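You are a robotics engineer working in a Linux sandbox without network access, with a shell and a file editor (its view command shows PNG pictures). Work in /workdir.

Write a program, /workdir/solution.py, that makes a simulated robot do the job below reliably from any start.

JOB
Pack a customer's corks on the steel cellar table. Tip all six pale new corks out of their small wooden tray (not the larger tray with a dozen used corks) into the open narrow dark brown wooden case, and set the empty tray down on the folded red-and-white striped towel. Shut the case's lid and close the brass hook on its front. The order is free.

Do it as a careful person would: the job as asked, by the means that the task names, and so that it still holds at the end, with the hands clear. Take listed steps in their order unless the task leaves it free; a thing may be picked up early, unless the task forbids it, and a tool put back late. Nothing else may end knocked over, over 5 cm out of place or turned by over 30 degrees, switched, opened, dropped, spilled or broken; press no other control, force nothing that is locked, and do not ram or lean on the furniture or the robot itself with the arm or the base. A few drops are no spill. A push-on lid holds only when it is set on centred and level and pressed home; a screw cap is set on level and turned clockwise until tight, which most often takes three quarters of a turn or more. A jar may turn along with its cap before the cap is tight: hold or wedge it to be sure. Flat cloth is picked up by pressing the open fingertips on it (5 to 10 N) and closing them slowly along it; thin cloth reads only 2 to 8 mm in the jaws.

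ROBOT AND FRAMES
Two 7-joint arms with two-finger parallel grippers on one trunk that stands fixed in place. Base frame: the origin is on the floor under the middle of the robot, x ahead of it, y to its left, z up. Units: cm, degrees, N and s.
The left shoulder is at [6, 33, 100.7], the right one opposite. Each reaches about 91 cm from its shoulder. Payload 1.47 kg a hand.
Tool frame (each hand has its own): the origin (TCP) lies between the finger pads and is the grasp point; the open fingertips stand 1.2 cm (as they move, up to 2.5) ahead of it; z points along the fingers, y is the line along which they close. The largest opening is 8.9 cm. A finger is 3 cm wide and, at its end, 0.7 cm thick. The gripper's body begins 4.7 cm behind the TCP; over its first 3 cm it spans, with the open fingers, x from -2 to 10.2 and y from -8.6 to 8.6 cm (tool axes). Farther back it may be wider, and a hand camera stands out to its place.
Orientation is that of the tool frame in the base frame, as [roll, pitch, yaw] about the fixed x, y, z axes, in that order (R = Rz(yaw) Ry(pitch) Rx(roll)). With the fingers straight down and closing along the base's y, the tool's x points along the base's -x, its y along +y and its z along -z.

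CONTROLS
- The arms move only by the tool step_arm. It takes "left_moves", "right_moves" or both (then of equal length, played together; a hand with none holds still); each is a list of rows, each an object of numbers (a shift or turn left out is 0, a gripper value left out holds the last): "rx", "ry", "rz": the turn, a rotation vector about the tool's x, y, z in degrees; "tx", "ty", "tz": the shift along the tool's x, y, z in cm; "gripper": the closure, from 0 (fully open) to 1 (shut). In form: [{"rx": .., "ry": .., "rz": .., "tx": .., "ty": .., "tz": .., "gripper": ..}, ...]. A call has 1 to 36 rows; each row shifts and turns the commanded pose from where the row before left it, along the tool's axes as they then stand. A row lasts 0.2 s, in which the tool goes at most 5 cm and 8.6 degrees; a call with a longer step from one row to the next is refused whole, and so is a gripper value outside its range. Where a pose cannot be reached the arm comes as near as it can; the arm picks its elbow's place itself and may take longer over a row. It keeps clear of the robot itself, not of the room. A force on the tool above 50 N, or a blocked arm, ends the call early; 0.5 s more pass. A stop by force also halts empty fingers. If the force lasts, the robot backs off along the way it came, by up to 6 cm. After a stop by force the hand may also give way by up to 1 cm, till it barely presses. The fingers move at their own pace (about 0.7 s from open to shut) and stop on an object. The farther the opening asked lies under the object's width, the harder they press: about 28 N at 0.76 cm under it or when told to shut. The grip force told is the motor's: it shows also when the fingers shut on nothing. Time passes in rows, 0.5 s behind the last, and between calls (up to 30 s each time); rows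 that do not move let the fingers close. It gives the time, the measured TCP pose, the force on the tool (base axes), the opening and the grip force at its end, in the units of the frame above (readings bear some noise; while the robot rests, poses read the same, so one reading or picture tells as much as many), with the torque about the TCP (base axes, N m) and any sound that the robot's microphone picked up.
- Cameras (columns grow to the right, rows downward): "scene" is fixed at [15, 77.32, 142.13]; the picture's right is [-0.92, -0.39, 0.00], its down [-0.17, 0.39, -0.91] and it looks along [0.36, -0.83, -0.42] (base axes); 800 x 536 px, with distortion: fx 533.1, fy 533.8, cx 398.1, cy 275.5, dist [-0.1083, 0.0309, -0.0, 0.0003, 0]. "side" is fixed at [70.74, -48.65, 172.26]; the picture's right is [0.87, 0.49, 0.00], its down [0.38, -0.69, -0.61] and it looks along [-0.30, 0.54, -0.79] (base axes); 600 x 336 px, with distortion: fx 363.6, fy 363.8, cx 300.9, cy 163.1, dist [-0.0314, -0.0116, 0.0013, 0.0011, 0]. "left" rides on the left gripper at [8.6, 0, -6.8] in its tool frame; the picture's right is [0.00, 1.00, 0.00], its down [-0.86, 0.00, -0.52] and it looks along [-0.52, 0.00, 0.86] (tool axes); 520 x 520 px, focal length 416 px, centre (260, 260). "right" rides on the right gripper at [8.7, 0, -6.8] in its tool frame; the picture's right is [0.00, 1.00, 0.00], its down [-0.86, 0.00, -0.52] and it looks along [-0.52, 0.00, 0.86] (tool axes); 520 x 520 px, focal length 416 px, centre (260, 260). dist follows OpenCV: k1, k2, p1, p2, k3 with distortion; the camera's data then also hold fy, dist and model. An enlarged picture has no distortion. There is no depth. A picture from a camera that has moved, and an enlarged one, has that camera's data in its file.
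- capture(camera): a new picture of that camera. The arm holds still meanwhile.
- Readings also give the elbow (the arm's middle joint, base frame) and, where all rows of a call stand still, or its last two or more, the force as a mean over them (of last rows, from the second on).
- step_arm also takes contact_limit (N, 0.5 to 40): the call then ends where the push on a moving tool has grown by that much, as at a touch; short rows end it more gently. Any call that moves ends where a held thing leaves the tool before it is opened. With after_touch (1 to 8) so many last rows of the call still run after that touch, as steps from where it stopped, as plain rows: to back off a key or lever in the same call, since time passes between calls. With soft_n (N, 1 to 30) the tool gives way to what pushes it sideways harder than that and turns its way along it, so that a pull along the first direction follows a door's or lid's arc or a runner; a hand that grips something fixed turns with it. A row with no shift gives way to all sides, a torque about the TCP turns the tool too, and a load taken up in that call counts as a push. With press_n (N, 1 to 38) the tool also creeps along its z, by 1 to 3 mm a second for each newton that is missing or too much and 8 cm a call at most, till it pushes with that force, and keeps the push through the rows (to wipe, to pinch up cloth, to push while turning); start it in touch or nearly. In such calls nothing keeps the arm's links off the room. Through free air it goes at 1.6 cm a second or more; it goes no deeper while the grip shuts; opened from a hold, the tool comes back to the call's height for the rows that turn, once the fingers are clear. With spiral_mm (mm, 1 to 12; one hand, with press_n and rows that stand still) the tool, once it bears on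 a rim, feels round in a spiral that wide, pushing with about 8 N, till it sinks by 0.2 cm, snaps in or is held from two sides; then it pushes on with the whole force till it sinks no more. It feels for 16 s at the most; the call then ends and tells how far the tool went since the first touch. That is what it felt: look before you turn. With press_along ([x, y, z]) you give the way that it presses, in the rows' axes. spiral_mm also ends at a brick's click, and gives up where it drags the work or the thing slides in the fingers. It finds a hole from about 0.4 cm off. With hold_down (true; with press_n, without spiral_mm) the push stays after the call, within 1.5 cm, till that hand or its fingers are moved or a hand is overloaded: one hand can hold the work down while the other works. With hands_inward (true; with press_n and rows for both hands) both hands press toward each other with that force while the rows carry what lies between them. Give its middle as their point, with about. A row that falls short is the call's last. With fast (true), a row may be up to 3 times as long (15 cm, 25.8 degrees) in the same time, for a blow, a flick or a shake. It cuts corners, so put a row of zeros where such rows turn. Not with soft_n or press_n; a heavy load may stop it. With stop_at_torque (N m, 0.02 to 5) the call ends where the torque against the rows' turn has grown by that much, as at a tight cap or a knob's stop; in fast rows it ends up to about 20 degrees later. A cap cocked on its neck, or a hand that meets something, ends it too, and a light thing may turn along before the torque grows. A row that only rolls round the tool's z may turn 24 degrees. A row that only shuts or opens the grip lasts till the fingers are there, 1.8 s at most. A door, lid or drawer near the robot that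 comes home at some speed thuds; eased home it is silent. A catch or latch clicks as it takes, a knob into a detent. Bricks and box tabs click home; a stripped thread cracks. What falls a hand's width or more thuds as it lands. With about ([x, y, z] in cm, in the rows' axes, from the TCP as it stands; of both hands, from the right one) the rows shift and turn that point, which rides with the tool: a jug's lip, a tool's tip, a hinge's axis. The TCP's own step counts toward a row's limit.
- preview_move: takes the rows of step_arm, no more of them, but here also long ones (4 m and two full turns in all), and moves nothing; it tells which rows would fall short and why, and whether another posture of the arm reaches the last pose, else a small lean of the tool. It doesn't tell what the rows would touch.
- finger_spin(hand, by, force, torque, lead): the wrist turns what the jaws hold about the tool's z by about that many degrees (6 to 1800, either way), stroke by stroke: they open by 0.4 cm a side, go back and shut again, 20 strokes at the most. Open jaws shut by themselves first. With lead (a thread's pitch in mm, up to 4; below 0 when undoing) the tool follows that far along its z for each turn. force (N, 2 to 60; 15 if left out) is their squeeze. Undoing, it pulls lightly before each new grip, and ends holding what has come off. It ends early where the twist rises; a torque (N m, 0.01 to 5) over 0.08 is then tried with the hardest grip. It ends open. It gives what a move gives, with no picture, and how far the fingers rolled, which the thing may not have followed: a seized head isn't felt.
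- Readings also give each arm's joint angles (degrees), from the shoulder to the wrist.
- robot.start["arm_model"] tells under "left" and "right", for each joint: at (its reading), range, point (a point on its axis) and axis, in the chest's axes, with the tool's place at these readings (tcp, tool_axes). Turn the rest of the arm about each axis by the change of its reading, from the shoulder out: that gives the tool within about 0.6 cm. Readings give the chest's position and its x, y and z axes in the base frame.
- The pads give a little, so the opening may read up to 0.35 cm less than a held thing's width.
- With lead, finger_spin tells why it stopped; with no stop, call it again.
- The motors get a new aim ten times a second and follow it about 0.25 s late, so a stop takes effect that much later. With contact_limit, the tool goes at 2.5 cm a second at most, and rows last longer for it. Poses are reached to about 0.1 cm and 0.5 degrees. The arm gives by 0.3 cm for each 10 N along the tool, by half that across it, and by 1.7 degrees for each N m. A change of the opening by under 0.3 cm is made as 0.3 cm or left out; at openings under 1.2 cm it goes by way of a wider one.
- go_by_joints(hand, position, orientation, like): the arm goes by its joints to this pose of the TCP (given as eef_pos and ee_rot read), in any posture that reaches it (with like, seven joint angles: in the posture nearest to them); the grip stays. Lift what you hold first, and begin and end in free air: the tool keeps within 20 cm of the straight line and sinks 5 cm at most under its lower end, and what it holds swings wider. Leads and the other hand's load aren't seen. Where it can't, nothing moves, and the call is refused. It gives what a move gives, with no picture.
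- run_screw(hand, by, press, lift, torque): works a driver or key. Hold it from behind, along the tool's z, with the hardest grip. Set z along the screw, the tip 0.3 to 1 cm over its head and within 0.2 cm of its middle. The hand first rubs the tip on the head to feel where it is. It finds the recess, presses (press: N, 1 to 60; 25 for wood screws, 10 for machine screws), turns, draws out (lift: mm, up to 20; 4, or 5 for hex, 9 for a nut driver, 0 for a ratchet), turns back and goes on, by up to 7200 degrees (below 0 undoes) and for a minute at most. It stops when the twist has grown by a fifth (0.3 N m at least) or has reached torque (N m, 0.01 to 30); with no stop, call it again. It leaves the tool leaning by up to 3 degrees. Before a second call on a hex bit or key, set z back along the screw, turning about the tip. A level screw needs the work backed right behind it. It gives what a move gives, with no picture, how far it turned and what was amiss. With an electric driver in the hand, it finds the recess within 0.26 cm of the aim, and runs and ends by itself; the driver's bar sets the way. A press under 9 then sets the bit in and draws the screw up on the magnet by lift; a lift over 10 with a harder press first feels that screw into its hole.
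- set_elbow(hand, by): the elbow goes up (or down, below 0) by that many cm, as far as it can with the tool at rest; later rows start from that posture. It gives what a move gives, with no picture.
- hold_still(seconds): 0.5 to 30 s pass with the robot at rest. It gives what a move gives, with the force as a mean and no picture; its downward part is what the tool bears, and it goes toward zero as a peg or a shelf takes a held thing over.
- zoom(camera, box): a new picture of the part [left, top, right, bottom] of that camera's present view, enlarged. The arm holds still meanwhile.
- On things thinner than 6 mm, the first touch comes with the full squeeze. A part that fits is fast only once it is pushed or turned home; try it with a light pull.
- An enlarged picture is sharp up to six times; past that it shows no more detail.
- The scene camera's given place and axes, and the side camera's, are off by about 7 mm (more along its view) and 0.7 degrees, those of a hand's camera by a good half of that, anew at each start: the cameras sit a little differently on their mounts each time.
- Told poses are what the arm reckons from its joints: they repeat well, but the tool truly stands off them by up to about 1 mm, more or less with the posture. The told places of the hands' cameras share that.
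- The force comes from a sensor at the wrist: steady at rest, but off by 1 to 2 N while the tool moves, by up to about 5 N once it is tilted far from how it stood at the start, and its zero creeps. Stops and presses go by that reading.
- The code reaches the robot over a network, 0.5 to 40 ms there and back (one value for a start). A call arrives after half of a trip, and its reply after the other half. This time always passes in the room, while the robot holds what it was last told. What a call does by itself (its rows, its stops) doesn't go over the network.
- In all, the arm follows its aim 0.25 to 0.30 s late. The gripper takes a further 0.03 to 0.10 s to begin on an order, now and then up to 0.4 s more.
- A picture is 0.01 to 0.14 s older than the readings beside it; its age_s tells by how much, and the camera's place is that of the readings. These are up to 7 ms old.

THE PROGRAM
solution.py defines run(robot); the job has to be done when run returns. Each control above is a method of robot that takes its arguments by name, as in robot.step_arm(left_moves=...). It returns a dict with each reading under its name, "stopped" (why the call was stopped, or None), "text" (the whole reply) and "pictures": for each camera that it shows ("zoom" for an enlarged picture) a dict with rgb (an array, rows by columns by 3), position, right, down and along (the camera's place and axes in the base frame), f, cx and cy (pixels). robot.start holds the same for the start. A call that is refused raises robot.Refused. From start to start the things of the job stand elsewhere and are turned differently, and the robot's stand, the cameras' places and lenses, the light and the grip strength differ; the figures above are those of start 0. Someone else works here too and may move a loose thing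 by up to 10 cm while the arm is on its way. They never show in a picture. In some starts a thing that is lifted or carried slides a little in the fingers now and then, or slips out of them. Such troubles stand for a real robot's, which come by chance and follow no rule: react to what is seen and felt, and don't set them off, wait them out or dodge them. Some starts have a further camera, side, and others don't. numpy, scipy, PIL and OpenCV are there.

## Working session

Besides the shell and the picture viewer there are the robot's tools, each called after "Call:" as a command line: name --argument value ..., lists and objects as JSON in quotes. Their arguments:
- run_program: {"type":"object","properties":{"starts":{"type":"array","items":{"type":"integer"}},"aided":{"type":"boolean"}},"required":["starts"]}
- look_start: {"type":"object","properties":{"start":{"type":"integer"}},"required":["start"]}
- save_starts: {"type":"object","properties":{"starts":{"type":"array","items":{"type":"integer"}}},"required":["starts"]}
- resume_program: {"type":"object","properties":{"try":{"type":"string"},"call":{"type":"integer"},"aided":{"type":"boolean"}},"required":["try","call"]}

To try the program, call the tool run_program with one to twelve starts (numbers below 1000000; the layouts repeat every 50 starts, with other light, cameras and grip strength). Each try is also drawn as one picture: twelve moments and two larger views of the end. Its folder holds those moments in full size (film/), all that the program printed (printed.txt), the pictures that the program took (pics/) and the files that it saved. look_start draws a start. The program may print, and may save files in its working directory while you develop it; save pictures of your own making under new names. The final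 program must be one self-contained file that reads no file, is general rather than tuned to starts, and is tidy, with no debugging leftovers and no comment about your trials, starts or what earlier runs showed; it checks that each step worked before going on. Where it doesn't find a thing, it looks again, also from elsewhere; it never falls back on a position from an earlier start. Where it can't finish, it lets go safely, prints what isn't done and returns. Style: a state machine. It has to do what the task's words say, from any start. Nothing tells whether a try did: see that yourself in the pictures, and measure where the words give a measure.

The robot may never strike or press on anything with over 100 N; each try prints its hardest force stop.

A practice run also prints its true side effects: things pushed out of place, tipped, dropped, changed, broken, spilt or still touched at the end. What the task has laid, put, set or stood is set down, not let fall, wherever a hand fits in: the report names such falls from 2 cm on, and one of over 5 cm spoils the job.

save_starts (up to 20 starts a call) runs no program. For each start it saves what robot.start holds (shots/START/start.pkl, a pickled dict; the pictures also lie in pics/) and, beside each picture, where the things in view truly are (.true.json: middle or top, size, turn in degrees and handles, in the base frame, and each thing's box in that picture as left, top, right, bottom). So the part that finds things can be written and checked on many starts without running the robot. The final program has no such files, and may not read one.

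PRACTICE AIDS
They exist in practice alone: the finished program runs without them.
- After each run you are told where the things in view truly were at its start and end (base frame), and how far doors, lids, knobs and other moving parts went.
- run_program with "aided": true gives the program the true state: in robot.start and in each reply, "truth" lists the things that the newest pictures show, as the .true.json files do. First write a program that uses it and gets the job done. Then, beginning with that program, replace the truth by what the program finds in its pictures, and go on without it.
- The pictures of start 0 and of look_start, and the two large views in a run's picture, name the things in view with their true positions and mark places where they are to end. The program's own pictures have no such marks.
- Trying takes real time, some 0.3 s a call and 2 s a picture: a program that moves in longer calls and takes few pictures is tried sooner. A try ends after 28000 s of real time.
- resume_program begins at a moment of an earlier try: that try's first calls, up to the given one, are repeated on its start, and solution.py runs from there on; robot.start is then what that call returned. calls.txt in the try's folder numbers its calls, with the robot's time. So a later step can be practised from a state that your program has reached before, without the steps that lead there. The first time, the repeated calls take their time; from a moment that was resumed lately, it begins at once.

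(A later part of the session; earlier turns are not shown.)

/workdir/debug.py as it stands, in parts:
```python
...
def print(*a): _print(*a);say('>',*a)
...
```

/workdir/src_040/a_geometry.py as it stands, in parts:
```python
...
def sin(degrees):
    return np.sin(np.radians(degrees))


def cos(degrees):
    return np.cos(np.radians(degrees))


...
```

Call:
run_program --starts '[412707,135862,903318,278423,561029,744134,320939,687545,199251,856416,473880,628097]' --aided false

```text
start 412707: the program ran to its end; ended at 163 s after 83 calls; force stops 0; side effects: none; picture: runs/041_start412707/film.png
truly, at the start (base frame, cm): cork tray middle [63.6, -19.8, 89.1], turned 174.0 degrees; presentation case middle [71.3, 3.0, 91.7], turned -90.0 degrees; new cork middle [68.4, -17.5, 90.8], turned 124.0 degrees; new cork middle [63.9, -17.0, 90.8], turned 176.0 degrees; new cork middle [59.4, -16.5, 90.8], turned -131.0 degrees; new cork middle [67.8, -23.1, 90.8], turned 159.0 degrees; new cork middle [63.3, -22.6, 90.8], turned -105.0 degrees; new cork middle [58.8, -22.1, 90.8], turned 28.0 degrees; folded tea towel middle [71.3, 25.0, 88.8], turned 90.0 degrees; sommelier case lid middle [79.3, 2.9, 100.9], turned to 105.0 degrees (shut 0.0, open 105.0); sommelier case hook middle [64.8, 4.6, 92.6], turned to 70.0 degrees (shut 0.0, open 70.0)
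truly, at the end (base frame, cm): cork tray middle [70.4, 24.8, 90.8], turned -90.0 degrees; presentation case middle [71.3, 2.7, 91.7], turned -89.0 degrees; new cork middle [69.0, -1.6, 89.8], turned 59.0 degrees; new cork middle [72.1, 5.1, 89.8], turned -117.0 degrees; new cork middle [68.3, 4.3, 89.8], turned 18.0 degrees; new cork middle [73.6, 9.3, 89.8], turned -97.0 degrees; new cork middle [69.9, 1.1, 90.9], turned -91.0 degrees; new cork middle [73.2, -1.4, 90.9], turned 65.0 degrees; folded tea towel middle [71.3, 25.0, 88.8], turned 90.0 degrees; sommelier case lid middle [71.2, 2.7, 96.3], turned to -0.0 degrees (shut 0.0, open 105.0); sommelier case hook middle [64.7, 3.1, 94.1], turned to 0.0 degrees (shut 0.0, open 70.0)
truly, parts that move: sommelier case lid turns from 0 (shut) to 105 (open) degrees: 105 at the start, -0 to 105 on the way, -0 at the end; sommelier case hook turns from 0 (shut) to 70 (open) degrees: 70 at the start, -0 to 70 on the way, 0 at the end; cork mill drawer slides from 0 (shut) to 120 (open) mm: 0 at the start, 0 to 0 on the way, 0 at the end; cork mill front roller turns from 0 (shut) to 360 (open) degrees: 0 at the start, 0 to 0 on the way, 0 at the end; cork mill rear roller turns from 0 (shut) to 360 (open) degrees: 0 at the start, 0 to 0 on the way, 0 at the end; cork mill crank turns from 0 (shut) to 360 (open) degrees: 0 at the start, 0 to 0 on the way, 0 at the end; haze meter power switch turns from 0 (shut) to 70 (open) degrees: 0 at the start, 0 to 0 on the way, 0 at the end
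Not confirmed: tip the corks into the case (4 told apart in the case, none found outside it)
Done: set the tray down on the towel
Done: shut the lid
Done: close the hook

start 135862: the program ran to its end; ended at 162 s after 83 calls; force stops 0; side effects: none; picture: runs/041_start135862/film.png
truly, at the start (base frame, cm): cork tray middle [63.5, -19.0, 89.1], turned -180.0 degrees; presentation case middle [63.5, 3.0, 91.7], turned -90.0 degrees; new cork middle [68.0, -16.2, 90.8], turned 130.0 degrees; new cork middle [63.5, -16.2, 90.8], turned -177.0 degrees; new cork middle [59.0, -16.2, 90.8], turned -124.0 degrees; new cork middle [68.0, -21.8, 90.8], turned 165.0 degrees; new cork middle [63.5, -21.8, 90.8], turned -99.0 degrees; new cork middle [59.0, -21.8, 90.8], turned 35.0 degrees; folded tea towel middle [63.5, 25.0, 88.8], turned 90.0 degrees; sommelier case lid middle [71.5, 3.0, 100.9], turned to 105.0 degrees (shut 0.0, open 105.0); sommelier case hook middle [57.0, 4.6, 92.6], turned to 70.0 degrees (shut 0.0, open 70.0)
truly, at the end (base frame, cm): cork tray middle [63.3, 25.2, 90.8], turned -90.0 degrees; presentation case middle [63.5, 2.5, 91.7], turned -89.0 degrees; new cork middle [65.1, 10.5, 89.9], turned -29.0 degrees; new cork middle [66.1, 7.0, 89.8], turned -25.0 degrees; new cork middle [67.1, 2.2, 89.8], turned 2.0 degrees; new cork middle [62.7, 13.1, 90.9], turned 152.0 degrees; new cork middle [60.7, 8.5, 89.9], turned -29.0 degrees; new cork middle [66.2, -1.4, 90.9], turned 69.0 degrees; folded tea towel middle [63.5, 25.0, 88.8], turned 90.0 degrees; sommelier case lid middle [63.5, 2.4, 96.3], turned to -0.0 degrees (shut 0.0, open 105.0); sommelier case hook middle [57.0, 2.8, 94.1], turned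 to 0.0 degrees (shut 0.0, open 70.0)
truly, parts that move: sommelier case lid turns from 0 (shut) to 105 (open) degrees: 105 at the start, -0 to 105 on the way, -0 at the end; sommelier case hook turns from 0 (shut) to 70 (open) degrees: 70 at the start, -0 to 70 on the way, 0 at the end; cork mill front roller turns from 0 (shut) to 360 (open) degrees: 0 at the start, 0 to 0 on the way, 0 at the end; cork mill drawer slides from 0 (shut) to 120 (open) mm: 0 at the start, 0 to 0 on the way, 0 at the end; cork mill rear roller turns from 0 (shut) to 360 (open) degrees: 0 at the start, 0 to 0 on the way, 0 at the end; cork mill crank turns from 0 (shut) to 360 (open) degrees: 0 at the start, 0 to 0 on the way, 0 at the end
Not confirmed: tip the corks into the case (5 told apart in the case, none found outside it)
Done: set the tray down on the towel
Done: shut the lid
Done: close the hook

start 903318: the program ran to its end; ended at 149 s after 76 calls; force stops 0; side effects: none; picture: runs/041_start903318/film.png
truly, at the start (base frame, cm): cork tray middle [46.5, -24.0, 89.1], turned 180.0 degrees; presentation case middle [46.5, -2.0, 91.7], turned -90.0 degrees; new cork middle [51.0, -21.2, 90.8], turned 130.0 degrees; new cork middle [46.5, -21.2, 90.8], turned -177.0 degrees; new cork middle [42.0, -21.2, 90.8], turned -124.0 degrees; new cork middle [51.0, -26.8, 90.8], turned 165.0 degrees; new cork middle [46.5, -26.8, 90.8], turned -99.0 degrees; new cork middle [42.0, -26.8, 90.8], turned 35.0 degrees; folded tea towel middle [48.1, 22.3, 88.8], turned -3.0 degrees; sommelier case lid middle [54.5, -2.1, 100.9], turned to 105.0 degrees (shut 0.0, open 105.0); sommelier case hook middle [40.0, -0.4, 92.6], turned to 70.0 degrees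 (shut 0.0, open 70.0); measuring jug middle [43.0, -43.0, 95.2], turned -90.0 degrees
truly, at the end (base frame, cm): cork tray middle [47.4, 22.3, 90.8], turned -90.0 degrees; presentation case middle [46.6, -2.3, 91.7], turned -89.0 degrees; new cork middle [49.2, 7.1, 89.8], turned -18.0 degrees; new cork middle [50.1, -0.9, 89.9], turned 1.0 degrees; new cork middle [44.1, 5.4, 89.9], turned 122.0 degrees; new cork middle [46.7, 0.6, 89.8], turned 89.0 degrees; new cork middle [48.9, -4.4, 89.8], turned 69.0 degrees; new cork middle [49.0, -7.5, 89.8], turned 89.0 degrees; folded tea towel middle [48.1, 22.3, 88.8], turned -3.0 degrees; sommelier case lid middle [46.5, -2.3, 96.3], turned to -0.0 degrees (shut 0.0, open 105.0); sommelier case hook middle [40.0, -1.9, 94.1], turned to 0.0 degrees (shut 0.0, open 70.0); used cork middle [73.0, 16.0, 90.8], turned -22.0 degrees
truly, parts that move: sommelier case lid turns from 0 (shut) to 105 (open) degrees: 105 at the start, -0 to 105 on the way, -0 at the end; sommelier case hook turns from 0 (shut) to 70 (open) degrees: 70 at the start, -0 to 70 on the way, 0 at the end; cork mill front roller turns from 0 (shut) to 360 (open) degrees: 0 at the start, 0 to 0 on the way, 0 at the end; cork mill drawer slides from 0 (shut) to 120 (open) mm: 0 at the start, 0 to 0 on the way, 0 at the end
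Done: tip the corks into the case
Done: set the tray down on the towel
Done: shut the lid
Done: close the hook

start 278423: the program ran to its end; ended at 151 s after 76 calls; force stops 0; side effects: none; picture: runs/041_start278423/film.png
truly, at the start (base frame, cm): cork tray middle [55.5, -19.0, 89.1], turned -9.0 degrees; presentation case middle [49.8, 3.0, 91.7], turned -90.0 degrees; new cork middle [50.6, -21.1, 90.8], turned -59.0 degrees; new cork middle [55.1, -21.7, 90.8], turned -6.0 degrees; new cork middle [59.5, -22.4, 90.8], turned 47.0 degrees; new cork middle [51.5, -15.5, 90.8], turned -24.0 degrees; new cork middle [55.9, -16.2, 90.8], turned 73.0 degrees; new cork middle [60.4, -16.9, 90.8], turned -154.0 degrees; folded tea towel middle [56.8, 27.2, 88.8], turned 63.0 degrees; sommelier case lid middle [57.8, 3.0, 100.9], turned to 105.0 degrees (shut 0.0, open 105.0); sommelier case hook middle [43.3, 4.6, 92.6], turned to 70.0 degrees (shut 0.0, open 70.0); measuring jug middle [46.3, -37.9, 95.2], turned -90.0 degrees
truly, at the end (base frame, cm): cork tray middle [55.9, 27.6, 90.8], turned 90.0 degrees; presentation case middle [50.0, 2.2, 91.7], turned -88.0 degrees; new cork middle [52.8, -5.4, 89.8], turned -84.0 degrees; new cork middle [52.5, 2.4, 89.8], turned 97.0 degrees; new cork middle [51.0, 8.8, 89.8], turned 119.0 degrees; new cork middle [47.9, -2.1, 89.8], turned -53.0 degrees; new cork middle [53.1, -2.4, 90.8], turned -173.0 degrees; new cork middle [52.3, 5.2, 91.1], turned 108.0 degrees; folded tea towel middle [56.8, 27.2, 88.8], turned 63.0 degrees; sommelier case lid middle [49.9, 2.2, 96.3], turned to -0.0 degrees (shut 0.0, open 105.0); sommelier case hook middle [43.5, 2.4, 94.1], turned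 to 0.0 degrees (shut 0.0, open 70.0); used cork middle [76.3, 21.0, 90.8], turned -22.0 degrees; used cork middle [76.3, 15.0, 90.8], turned -171.0 degrees; used cork middle [82.3, 21.0, 90.8], turned -12.0 degrees
truly, parts that move: sommelier case lid turns from 0 (shut) to 105 (open) degrees: 105 at the start, -0 to 105 on the way, -0 at the end; sommelier case hook turns from 0 (shut) to 70 (open) degrees: 70 at the start, -0 to 70 on the way, 0 at the end; cork mill front roller turns from 0 (shut) to 360 (open) degrees: 0 at the start, 0 to 0 on the way, 0 at the end; cork mill drawer slides from 0 (shut) to 120 (open) mm: 0 at the start, 0 to 0 on the way, 0 at the end; cork mill rear roller turns from 0 (shut) to 360 (open) degrees: 0 at the start, 0 to 0 on the way, 0 at the end
Done: tip the corks into the case
Done: set the tray down on the towel
Done: shut the lid
Done: close the hook

start 561029: the program ran to its end; ended at 161 s after 83 calls; force stops 0; side effects: none; picture: runs/041_start561029/film.png
truly, at the start (base frame, cm): cork tray middle [64.7, -20.4, 89.1], turned -170.0 degrees; presentation case middle [65.8, 3.0, 91.7], turned -90.0 degrees; new cork middle [68.6, -16.8, 90.8], turned 140.0 degrees; new cork middle [64.2, -17.6, 90.8], turned -167.0 degrees; new cork middle [59.8, -18.4, 90.8], turned -114.0 degrees; new cork middle [69.6, -22.4, 90.8], turned 175.0 degrees; new cork middle [65.2, -23.2, 90.8], turned -88.0 degrees; new cork middle [60.8, -24.0, 90.8], turned 45.0 degrees; folded tea towel middle [61.5, 27.3, 88.8], turned 107.0 degrees; sommelier case lid middle [73.8, 2.9, 100.9], turned to 105.0 degrees (shut 0.0, open 105.0); sommelier case hook middle [59.3, 4.6, 92.6], turned to 70.0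 degrees (shut 0.0, open 70.0); measuring jug middle [62.3, -38.0, 95.2], turned -90.0 degrees
truly, at the end (base frame, cm): cork tray middle [61.4, 27.5, 90.8], turned -90.0 degrees; presentation case middle [65.8, 2.6, 91.7], turned -89.0 degrees; new cork middle [67.5, 12.3, 89.8], turned 68.0 degrees; new cork middle [66.3, 8.0, 89.8], turned -132.0 degrees; new cork middle [68.7, 5.4, 90.9], turned 159.0 degrees; new cork middle [63.5, 4.5, 89.8], turned 120.0 degrees; new cork middle [65.8, 3.0, 90.9], turned -147.0 degrees; new cork middle [67.4, 0.6, 89.8], turned -44.0 degrees; folded tea towel middle [61.5, 27.3, 88.8], turned 107.0 degrees; sommelier case lid middle [65.7, 2.5, 96.3], turned to -0.0 degrees (shut 0.0, open 105.0); sommelier case hook middle [59.3, 2.9, 94.1], turned to 0.0 degrees (shut 0.0, open 70.0)
truly, parts that move: sommelier case lid turns from 0 (shut) to 105 (open) degrees: 105 at the start, -0 to 105 on the way, -0 at the end; sommelier case hook turns from 0 (shut) to 70 (open) degrees: 70 at the start, -0 to 70 on the way, 0 at the end; cork mill drawer slides from 0 (shut) to 120 (open) mm: 0 at the start, 0 to 0 on the way, 0 at the end; cork mill rear roller turns from 0 (shut) to 360 (open) degrees: 0 at the start, 0 to 0 on the way, 0 at the end; cork mill crank turns from 0 (shut) to 360 (open) degrees: 0 at the start, 0 to 0 on the way, 0 at the end; haze meter power switch turns from 0 (shut) to 70 (open) degrees: 0 at the start, 0 to 0 on the way, 0 at the end
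Not confirmed: tip the corks into the case (5 told apart in the case, none found outside it)
Done: set the tray down on the towel
Done: shut the lid
Done: close the hook

start 744134: the program ran to its end; ended at 228 s after 125 calls; force stops 0; side effects: none; picture: runs/041_start744134/film.png
truly, at the start (base frame, cm): cork tray middle [49.8, -20.3, 89.1], turned 175.0 degrees; presentation case middle [60.0, 3.0, 91.7], turned -90.0 degrees; new cork middle [54.5, -17.9, 90.8], turned 125.0 degrees; new cork middle [50.0, -17.5, 90.8], turned 178.0 degrees; new cork middle [45.6, -17.1, 90.8], turned -129.0 degrees; new cork middle [54.0, -23.5, 90.8], turned 160.0 degrees; new cork middle [49.6, -23.1, 90.8], turned -103.0 degrees; new cork middle [45.1, -22.7, 90.8], turned 30.0 degrees; folded tea towel middle [56.2, 27.6, 88.8], turned -107.0 degrees; sommelier case lid middle [68.0, 2.9, 100.9], turned to 105.0 degrees (shut 0.0, open 105.0); sommelier case hook middle [53.5, 4.6, 92.6], turned to 70.0 degrees (shut 0.0, open 70.0); measuring jug middle [56.5, -38.0, 95.2], turned -90.0 degrees
truly, at the end (base frame, cm): cork tray middle [55.9, 26.9, 90.8], turned -90.0 degrees; presentation case middle [60.0, 2.5, 91.7], turned -89.0 degrees; new cork middle [59.6, 13.1, 89.9], turned -89.0 degrees; new cork middle [60.3, 6.0, 89.8], turned -99.0 degrees; new cork middle [62.6, 3.5, 91.0], turned 60.0 degrees; new cork middle [57.7, 4.0, 89.8], turned 75.0 degrees; new cork middle [60.3, 9.5, 89.8], turned 167.0 degrees; new cork middle [60.3, 0.7, 89.8], turned -15.0 degrees; folded tea towel middle [56.2, 27.6, 88.8], turned -107.0 degrees; sommelier case lid middle [60.0, 2.4, 96.3], turned to -0.0 degrees (shut 0.0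, open 105.0); sommelier case hook middle [53.5, 2.8, 94.1], turned to 0.0 degrees (shut 0.0, open 70.0)
truly, parts that move: sommelier case lid turns from 0 (shut) to 105 (open) degrees: 105 at the start, -0 to 105 on the way, -0 at the end; sommelier case hook turns from 0 (shut) to 70 (open) degrees: 70 at the start, -0 to 70 on the way, 0 at the end; cork mill front roller turns from 0 (shut) to 360 (open) degrees: 0 at the start, 0 to 0 on the way, 0 at the end; cork mill drawer slides from 0 (shut) to 120 (open) mm: 0 at the start, 0 to 0 on the way, 0 at the end; cork mill rear roller turns from 0 (shut) to 360 (open) degrees: 0 at the start, 0 to 0 on the way, 0 at the end; cork mill crank turns from 0 (shut) to 360 (open) degrees: 0 at the start, 0 to 0 on the way, 0 at the end; haze meter power switch turns from 0 (shut) to 70 (open) degrees: 0 at the start, 0 to 0 on the way, 0 at the end
carry: the right hand lost its hold
Not confirmed: tip the corks into the case (5 told apart in the case, none found outside it)
Done: set the tray down on the towel
Done: shut the lid
Done: close the hook

start 320939: the program ran to its end; ended at 431 s after 241 calls; force stops 0; side effects: none; picture: runs/041_start320939/film.png
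truly, at the start (base frame, cm): cork tray middle [53.1, -30.0, 89.1], turned -2.0 degrees; presentation case middle [59.0, -8.7, 91.7], turned -90.0 degrees; new cork middle [48.5, -32.6, 90.8], turned -52.0 degrees; new cork middle [53.0, -32.8, 90.8], turned 1.0 degrees; new cork middle [57.5, -32.9, 90.8], turned 54.0 degrees; new cork middle [48.7, -27.0, 90.8], turned -17.0 degrees; new cork middle [53.2, -27.2, 90.8], turned 80.0 degrees; new cork middle [57.7, -27.3, 90.8], turned -147.0 degrees; folded tea towel middle [57.0, 19.9, 88.8], turned -76.0 degrees; sommelier case lid middle [67.0, -8.7, 100.9], turned to 105.0 degrees (shut 0.0, open 105.0); sommelier case hook middle [52.5, -7.1, 92.6], turned to 70.0 degrees (shut 0.0, open 70.0)
truly, at the end (base frame, cm): cork tray middle [56.8, 19.8, 90.8], turned 90.0 degrees; presentation case middle [59.0, -8.9, 91.7], turned -89.0 degrees; new cork middle [60.2, -7.5, 90.6], turned 147.0 degrees; new cork middle [58.3, -2.9, 89.8], turned 138.0 degrees; new cork middle [55.8, -2.1, 90.9], turned -27.0 degrees; new cork middle [62.5, -6.2, 89.9], turned 1.0 degrees; new cork middle [60.0, -11.9, 89.8], turned -154.0 degrees; new cork middle [60.2, -15.8, 90.9], turned -65.0 degrees; folded tea towel middle [57.0, 19.9, 88.8], turned -76.0 degrees; sommelier case lid middle [59.0, -9.0, 96.3], turned to -0.0 degrees (shut 0.0, open 105.0); sommelier case hook middle [52.5, -8.5, 94.1], turned to 0.0 degrees (shut 0.0, open 70.0)
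truly, parts that move: sommelier case lid turns from 0 (shut) to 105 (open) degrees: 105 at the start, -0 to 105 on the way, -0 at the end; sommelier case hook turns from 0 (shut) to 70 (open) degrees: 70 at the start, -0 to 70 on the way, 0 at the end; cork mill drawer slides from 0 (shut) to 120 (open) mm: 0 at the start, 0 to 0 on the way, 0 at the end; cork mill front roller turns from 0 (shut) to 360 (open) degrees: 0 at the start, 0 to 0 on the way, 0 at the end; cork mill crank turns from 0 (shut) to 360 (open) degrees: 0 at the start, 0 to 0 on the way, 0 at the end; cork mill rear roller turns from 0 (shut) to 360 (open) degrees: 0 at the start, 0 to 0 on the way, 0 at the end; haze meter power switch turns from 0 (shut) to 70 (open) degrees: 0 at the start, 0 to 0 on the way, 0 at the end
carry: the right hand lost its hold
Done: tip the corks into the case
Done: set the tray down on the towel
Done: shut the lid
Done: close the hook

start 687545: the program ran to its end; ended at 145 s after 75 calls; force stops 0; side effects: none; picture: runs/041_start687545/film.png
truly, at the start (base frame, cm): cork tray middle [59.0, -33.0, 89.1], turned 180.0 degrees; presentation case middle [60.3, -10.0, 91.7], turned -83.0 degrees; new cork middle [63.5, -30.2, 90.8], turned 130.0 degrees; new cork middle [59.0, -30.2, 90.8], turned -177.0 degrees; new cork middle [54.5, -30.2, 90.8], turned -124.0 degrees; new cork middle [63.5, -35.8, 90.8], turned 165.0 degrees; new cork middle [59.0, -35.8, 90.8], turned -99.0 degrees; new cork middle [54.5, -35.8, 90.8], turned 35.0 degrees; folded tea towel middle [60.9, 15.5, 88.8], turned -174.0 degrees; sommelier case lid middle [68.3, -9.1, 100.9], turned to 105.0 degrees (shut 0.0, open 105.0); sommelier case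 hook middle [53.6, -9.2, 92.6], turned to 70.0 degrees (shut 0.0, open 70.0)
truly, at the end (base frame, cm): cork tray middle [60.4, 15.2, 90.8], turned -82.0 degrees; presentation case middle [60.3, -10.2, 91.7], turned -82.0 degrees; new cork middle [56.5, -2.8, 89.8], turned 165.0 degrees; new cork middle [63.0, -11.9, 91.1], turned -122.0 degrees; new cork middle [58.9, -17.7, 89.8], turned 55.0 degrees; new cork middle [61.2, -4.8, 89.8], turned -32.0 degrees; new cork middle [60.9, -9.1, 89.8], turned 130.0 degrees; new cork middle [62.5, -14.4, 89.8], turned 83.0 degrees; folded tea towel middle [60.9, 15.5, 88.8], turned -174.0 degrees; sommelier case lid middle [60.2, -10.3, 96.3], turned to -0.0 degrees (shut 0.0, open 105.0); sommelier case hook middle [53.8, -10.6, 94.1], turned to 0.0 degrees (shut 0.0, open 70.0)
truly, parts that move: sommelier case lid turns from 0 (shut) to 105 (open) degrees: 105 at the start, -0 to 105 on the way, -0 at the end; sommelier case hook turns from 0 (shut) to 70 (open) degrees: 70 at the start, -0 to 70 on the way, 0 at the end; cork mill drawer slides from 0 (shut) to 120 (open) mm: 0 at the start, 0 to 0 on the way, 0 at the end; cork mill front roller turns from 0 (shut) to 360 (open) degrees: 0 at the start, 0 to 0 on the way, 0 at the end; cork mill crank turns from 0 (shut) to 360 (open) degrees: 0 at the start, 0 to 0 on the way, 0 at the end; cork mill rear roller turns from 0 (shut) to 360 (open) degrees: 0 at the start, 0 to 0 on the way, 0 at the end
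Done: tip the corks into the case
Done: set the tray down on the towel
Done: shut the lid
Done: close the hook

start 199251: the program ran to its end; ended at 162 s after 83 calls; force stops 0; side effects: none; picture: runs/041_start199251/film.png
truly, at the start (base frame, cm): cork tray middle [65.3, -29.3, 89.1], turned -6.0 degrees; presentation case middle [52.9, -2.0, 91.7], turned -90.0 degrees; new cork middle [60.5, -31.6, 90.8], turned -56.0 degrees; new cork middle [65.0, -32.1, 90.8], turned -3.0 degrees; new cork middle [69.5, -32.5, 90.8], turned 50.0 degrees; new cork middle [61.1, -26.0, 90.8], turned -21.0 degrees; new cork middle [65.6, -26.5, 90.8], turned 75.0 degrees; new cork middle [70.1, -27.0, 90.8], turned -152.0 degrees; folded tea towel middle [52.9, 20.0, 88.8], turned 90.0 degrees; sommelier case lid middle [60.9, -2.0, 100.9], turned to 105.0 degrees (shut 0.0, open 105.0); sommelier case hook middle [46.4, -0.4, 92.6], turned to 70.0 degrees (shut 0.0, open 70.0); measuring jug middle [49.4, -42.9, 95.2], turned -90.0 degrees
truly, at the end (base frame, cm): cork tray middle [52.7, 20.1, 90.8], turned 90.0 degrees; presentation case middle [52.9, -2.2, 91.7], turned -89.0 degrees; new cork middle [55.1, -5.1, 89.8], turned 101.0 degrees; new cork middle [54.8, -2.5, 89.8], turned 95.0 degrees; new cork middle [55.3, 3.9, 89.8], turned -89.0 degrees; new cork middle [50.6, -1.2, 89.9], turned -55.0 degrees; new cork middle [54.9, 3.8, 92.1], turned 101.0 degrees; new cork middle [54.1, 8.1, 89.8], turned 94.0 degrees; folded tea towel middle [52.9, 20.0, 88.8], turned 90.0 degrees; sommelier case lid middle [52.8, -2.3, 96.3], turned to -0.0 degrees (shut 0.0, open 105.0); sommelier case hook middle [46.4, -1.8, 94.1], turned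 to 0.0 degrees (shut 0.0, open 70.0); used cork middle [79.4, 16.0, 90.8], turned -22.0 degrees
truly, parts that move: sommelier case lid turns from 0 (shut) to 105 (open) degrees: 105 at the start, -0 to 105 on the way, -0 at the end; sommelier case hook turns from 0 (shut) to 70 (open) degrees: 70 at the start, -0 to 70 on the way, 0 at the end; cork mill front roller turns from 0 (shut) to 360 (open) degrees: 0 at the start, 0 to 0 on the way, 0 at the end; cork mill drawer slides from 0 (shut) to 120 (open) mm: 0 at the start, 0 to 0 on the way, 0 at the end; cork mill crank turns from 0 (shut) to 360 (open) degrees: 0 at the start, 0 to 0 on the way, 0 at the end; cork mill rear roller turns from 0 (shut) to 360 (open) degrees: 0 at the start, 0 to 0 on the way, 0 at the end; haze meter power switch turns from 0 (shut) to 70 (open) degrees: 0 at the start, 0 to 0 on the way, 0 at the end
Not confirmed: tip the corks into the case (5 told apart in the case, none found outside it)
Done: set the tray down on the towel
Done: shut the lid
Done: close the hook

start 856416: the program ran to its end; ended at 237 s after 131 calls; force stops 0; side effects: none; picture: runs/041_start856416/film.png
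truly, at the start (base frame, cm): cork tray middle [57.7, -23.5, 89.1], turned -89.0 degrees; presentation case middle [64.0, -0.2, 91.7], turned -90.0 degrees; new cork middle [54.8, -19.0, 90.8], turned -139.0 degrees; new cork middle [54.9, -23.5, 90.8], turned -86.0 degrees; new cork middle [55.0, -28.0, 90.8], turned -33.0 degrees; new cork middle [60.4, -18.9, 90.8], turned -104.0 degrees; new cork middle [60.5, -23.4, 90.8], turned -7.0 degrees; new cork middle [60.6, -27.9, 90.8], turned 126.0 degrees; folded tea towel middle [57.3, 25.9, 88.8], turned 134.0 degrees; sommelier case lid middle [72.0, -0.2, 100.9], turned to 105.0 degrees (shut 0.0, open 105.0); sommelier case hook middle [57.5, 1.4, 92.6], turned to 70.0 degrees (shut 0.0, open 70.0)
truly, at the end (base frame, cm): cork tray middle [57.2, 26.2, 90.8], turned -90.0 degrees; presentation case middle [64.0, -0.4, 91.7], turned -89.0 degrees; new cork middle [61.0, 8.1, 89.9], turned 24.0 degrees; new cork middle [63.8, -6.7, 89.9], turned -68.0 degrees; new cork middle [64.8, 3.1, 90.9], turned -101.0 degrees; new cork middle [64.6, 5.7, 89.8], turned -68.0 degrees; new cork middle [65.4, -3.5, 91.0], turned 70.0 degrees; new cork middle [65.4, 0.8, 89.8], turned 96.0 degrees; folded tea towel middle [57.3, 25.9, 88.8], turned 134.0 degrees; sommelier case lid middle [63.9, -0.5, 96.3], turned to -0.0 degrees (shut 0.0, open 105.0); sommelier case hook middle [57.5, 0.0, 94.1], turned to 0.0 degrees (shut 0.0, open 70.0)
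truly, parts that move: sommelier case lid turns from 0 (shut) to 105 (open) degrees: 105 at the start, -0 to 105 on the way, -0 at the end; sommelier case hook turns from 0 (shut) to 70 (open) degrees: 70 at the start, -0 to 70 on the way, 0 at the end; cork mill drawer slides from 0 (shut) to 120 (open) mm: 0 at the start, 0 to 0 on the way, 0 at the end; cork mill crank turns from 0 (shut) to 360 (open) degrees: 0 at the start, 0 to 0 on the way, 0 at the end; cork mill rear roller turns from 0 (shut) to 360 (open) degrees: 0 at the start, 0 to 0 on the way, 0 at the end; haze meter power switch turns from 0 (shut) to 70 (open) degrees: 0 at the start, 0 to 0 on the way, 0 at the end
Not confirmed: tip the corks into the case (5 told apart in the case, none found outside it)
Done: set the tray down on the towel
Done: shut the lid
Done: close the hook

start 473880: the program ran to its end; ended at 148 s after 75 calls; force stops 0; side effects: none; picture: runs/041_start473880/film.png
truly, at the start (base frame, cm): cork tray middle [64.1, -19.0, 89.1], turned 180.0 degrees; presentation case middle [64.1, 3.0, 91.7], turned -90.0 degrees; new cork middle [68.6, -16.2, 90.8], turned 130.0 degrees; new cork middle [64.1, -16.2, 90.8], turned -177.0 degrees; new cork middle [59.6, -16.2, 90.8], turned -124.0 degrees; new cork middle [68.6, -21.8, 90.8], turned 165.0 degrees; new cork middle [64.1, -21.8, 90.8], turned -99.0 degrees; new cork middle [59.6, -21.8, 90.8], turned 35.0 degrees; folded tea towel middle [64.1, 25.0, 88.8], turned 90.0 degrees; sommelier case lid middle [72.1, 2.9, 100.9], turned to 105.0 degrees (shut 0.0, open 105.0); sommelier case hook middle [57.6, 4.6, 92.6], turned to 70.0 degrees (shut 0.0, open 70.0)
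truly, at the end (base frame, cm): cork tray middle [64.2, 25.1, 90.8], turned -90.0 degrees; presentation case middle [64.1, 2.7, 91.7], turned -89.0 degrees; new cork middle [64.4, 8.3, 89.9], turned 91.0 degrees; new cork middle [65.6, 4.6, 89.9], turned 95.0 degrees; new cork middle [67.7, 10.2, 90.9], turned -123.0 degrees; new cork middle [65.6, 12.0, 89.8], turned -24.0 degrees; new cork middle [66.6, 2.3, 89.8], turned 98.0 degrees; new cork middle [66.4, -2.8, 89.8], turned 95.0 degrees; folded tea towel middle [64.1, 25.0, 88.8], turned 90.0 degrees; sommelier case lid middle [64.1, 2.7, 96.3], turned to -0.0 degrees (shut 0.0, open 105.0); sommelier case hook middle [57.6, 3.1, 94.1], turned to 0.0 degrees (shut 0.0, open 70.0); used cork middle [90.6, 21.0, 90.8], turned -22.0 degrees
truly, parts that move: sommelier case lid turns from 0 (shut) to 105 (open) degrees: 105 at the start, -0 to 105 on the way, -0 at the end; sommelier case hook turns from 0 (shut) to 70 (open) degrees: 70 at the start, -0 to 70 on the way, 0 at the end; cork mill front roller turns from 0 (shut) to 360 (open) degrees: 0 at the start, 0 to 0 on the way, 0 at the end; cork mill drawer slides from 0 (shut) to 120 (open) mm: 0 at the start, 0 to 0 on the way, 0 at the end; cork mill rear roller turns from 0 (shut) to 360 (open) degrees: 0 at the start, 0 to 0 on the way, 0 at the end; cork mill crank turns from 0 (shut) to 360 (open) degrees: 0 at the start, 0 to 0 on the way, 0 at the end
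Done: tip the corks into the case
Done: set the tray down on the towel
Done: shut the lid
Done: close the hook

start 628097: the program ran to its end; ended at 163 s after 82 calls; force stops 0; side effects: none; picture: runs/041_start628097/film.png
truly, at the start (base frame, cm): cork tray middle [56.4, -29.0, 89.1], turned 180.0 degrees; presentation case middle [56.4, -7.0, 91.7], turned -90.0 degrees; new cork middle [60.9, -26.2, 90.8], turned 130.0 degrees; new cork middle [56.4, -26.2, 90.8], turned -177.0 degrees; new cork middle [51.9, -26.2, 90.8], turned -124.0 degrees; new cork middle [60.9, -31.8, 90.8], turned 165.0 degrees; new cork middle [56.4, -31.8, 90.8], turned -99.0 degrees; new cork middle [51.9, -31.8, 90.8], turned 35.0 degrees; folded tea towel middle [59.3, 16.8, 88.8], turned -93.0 degrees; sommelier case lid middle [64.4, -7.1, 100.9], turned to 105.0 degrees (shut 0.0, open 105.0); sommelier case hook middle [49.9, -5.4, 92.6], turned to 70.0 degrees (shut 0.0, open 70.0)
truly, at the end (base frame, cm): cork tray middle [58.8, 17.1, 90.8], turned -90.0 degrees; presentation case middle [56.5, -7.4, 91.7], turned -89.0 degrees; new cork middle [56.0, 2.0, 89.8], turned 136.0 degrees; new cork middle [56.1, 0.3, 91.7], turned -19.0 degrees; new cork middle [53.5, -8.3, 90.9], turned 21.0 degrees; new cork middle [58.1, -1.2, 89.8], turned 85.0 degrees; new cork middle [58.3, -6.2, 89.8], turned -89.0 degrees; new cork middle [59.2, -12.4, 89.8], turned 90.0 degrees; folded tea towel middle [59.3, 16.8, 88.8], turned -93.0 degrees; sommelier case lid middle [56.5, -7.5, 96.3], turned to -0.0 degrees (shut 0.0, open 105.0); sommelier case hook middle [50.0, -7.1, 94.1], turned to 0.0 degrees (shut 0.0, open 70.0)
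truly, parts that move: sommelier case lid turns from 0 (shut) to 105 (open) degrees: 105 at the start, -0 to 105 on the way, -0 at the end; sommelier case hook turns from 0 (shut) to 70 (open) degrees: 70 at the start, -0 to 70 on the way, 0 at the end; cork mill drawer slides from 0 (shut) to 120 (open) mm: 0 at the start, 0 to 0 on the way, 0 at the end; cork mill front roller turns from 0 (shut) to 360 (open) degrees: 0 at the start, 0 to 0 on the way, 0 at the end; cork mill rear roller turns from 0 (shut) to 360 (open) degrees: 0 at the start, 0 to 0 on the way, 0 at the end
Not confirmed: tip the corks into the case (5 told apart in the case, none found outside it)
Done: set the tray down on the towel
Done: shut the lid
Done: close the hook
```

```bash
cd /workdir && ls runs/041_start320939 && cat runs/041_start320939/printed.txt && python3 - <<'P'
import numpy as np
R={
412707:((71.3,2.7,-89),(70.4,24.8),(71.3,25.0),(71.3,3.0),[(69.0,-1.6,89.8),(72.1,5.1,89.8),(68.3,4.3,89.8),(73.6,9.3,89.8),(69.9,1.1,90.9),(73.2,-1.4,90.9)]),
135862:((63.5,2.5,-89),(63.3,25.2),(63.5,25.0),(63.5,3.0),[(65.1,10.5,89.9),(66.1,7.0,89.8),(67.1,2.2,89.8),(62.7,13.1,90.9),(60.7,8.5,89.9),(66.2,-1.4,90.9)]),
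903318:((46.6,-2.3,-89),(47.4,22.3),(48.1,22.3),(46.5,-2.0),[(49.2,7.1,89.8),(50.1,-.9,89.9),(44.1,5.4,89.9),(46.7,.6,89.8),(48.9,-4.4,89.8),(49.0,-7.5,89.8)]),
278423:((50.0,2.2,-88),(55.9,27.6),(56.8,27.2),(49.8,3.0),[(52.8,-5.4,89.8),(52.5,2.4,89.8),(51.0,8.8,89.8),(47.9,-2.1,89.8),(53.1,-2.4,90.8),(52.3,5.2,91.1)]),
561029:((65.8,2.6,-89),(61.4,27.5),(61.5,27.3),(65.8,3.0),[(67.5,12.3,89.8),(66.3,8.0,89.8),(68.7,5.4,90.9),(63.5,4.5,89.8),(65.8,3.0,90.9),(67.4,.6,89.8)]),
744134:((60.0,2.5,-89),(55.9,26.9),(56.2,27.6),(60,3.0),[(59.6,13.1,89.9),(60.3,6.0,89.8),(62.6,3.5,91),(57.7,4,89.8),(60.3,9.5,89.8),(60.3,.7,89.8)]),
320939:((59.0,-8.9,-89),(56.8,19.8),(57,19.9),(59,-8.7),[(60.2,-7.5,90.6),(58.3,-2.9,89.8),(55.8,-2.1,90.9),(62.5,-6.2,89.9),(60,-11.9,89.8),(60.2,-15.8,90.9)]),
687545:((60.3,-10.2,-82),(60.4,15.2),(60.9,15.5),(60.3,-10),[(56.5,-2.8,89.8),(63,-11.9,91.1),(58.9,-17.7,89.8),(61.2,-4.8,89.8),(60.9,-9.1,89.8),(62.5,-14.4,89.8)]),
199251:((52.9,-2.2,-89),(52.7,20.1),(52.9,20),(52.9,-2),[(55.1,-5.1,89.8),(54.8,-2.5,89.8),(55.3,3.9,89.8),(50.6,-1.2,89.9),(54.9,3.8,92.1),(54.1,8.1,89.8)]),
856416:((64,-.4,-89),(57.2,26.2),(57.3,25.9),(64,-.2),[(61,8.1,89.9),(63.8,-6.7,89.9),(64.8,3.1,90.9),(64.6,5.7,89.8),(65.4,-3.5,91),(65.4,.8,89.8)]),
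473880:((64.1,2.7,-89),(64.2,25.1),(64.1,25),(64.1,3),[(64.4,8.3,89.9),(65.6,4.6,89.9),(67.7,10.2,90.9),(65.6,12,89.8),(66.6,2.3,89.8),(66.4,-2.8,89.8)]),
628097:((56.5,-7.4,-89),(58.8,17.1),(59.3,16.8),(56.4,-7),[(56,2,89.8),(56.1,.3,91.7),(53.5,-8.3,90.9),(58.1,-1.2,89.8),(58.3,-6.2,89.8),(59.2,-12.4,89.8)]),
}
for s,(c,t,w,c0,k) in R.items():
    a=np.radians(c[2]+90); M=np.array([[np.cos(a),-np.sin(a)],[np.sin(a),np.cos(a)]])
    l=(np.array(k)[:,:2]-c[:2])@M
    print(s,'in case',int(((abs(l[:,0])<4.8)&(abs(l[:,1])<11.8)).sum()),'tray off towel middle %.1f'%np.hypot(*np.subtract(t,w)),'case moved %.1f'%np.hypot(*np.subtract(c[:2],c0)))
P
grep -n -i -E "sound|thud|stopp|left the" runs/041_start320939/calls.txt runs/041_start744134/calls.txt runs/041_start856416/calls.txt | cut -c1-220 | head -40
```

```text
calls.txt
film
film.png
pics
printed.txt
solution.py
carry: the right hand lost its hold
Done: tip the corks into the case
Done: set the tray down on the towel
Done: shut the lid
Done: close the hook
412707 in case 6 tray off towel middle 0.9 case moved 0.3
135862 in case 6 tray off towel middle 0.3 case moved 0.5
903318 in case 6 tray off towel middle 0.7 case moved 0.3
278423 in case 6 tray off towel middle 1.0 case moved 0.8
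561029 in case 6 tray off towel middle 0.2 case moved 0.4
744134 in case 6 tray off towel middle 0.8 case moved 0.5
320939 in case 6 tray off towel middle 0.2 case moved 0.2
687545 in case 6 tray off towel middle 0.6 case moved 0.2
199251 in case 6 tray off towel middle 0.2 case moved 0.2
856416 in case 6 tray off towel middle 0.3 case moved 0.2
473880 in case 6 tray off towel middle 0.1 case moved 0.3
628097 in case 6 tray off towel middle 0.6 case moved 0.4
```

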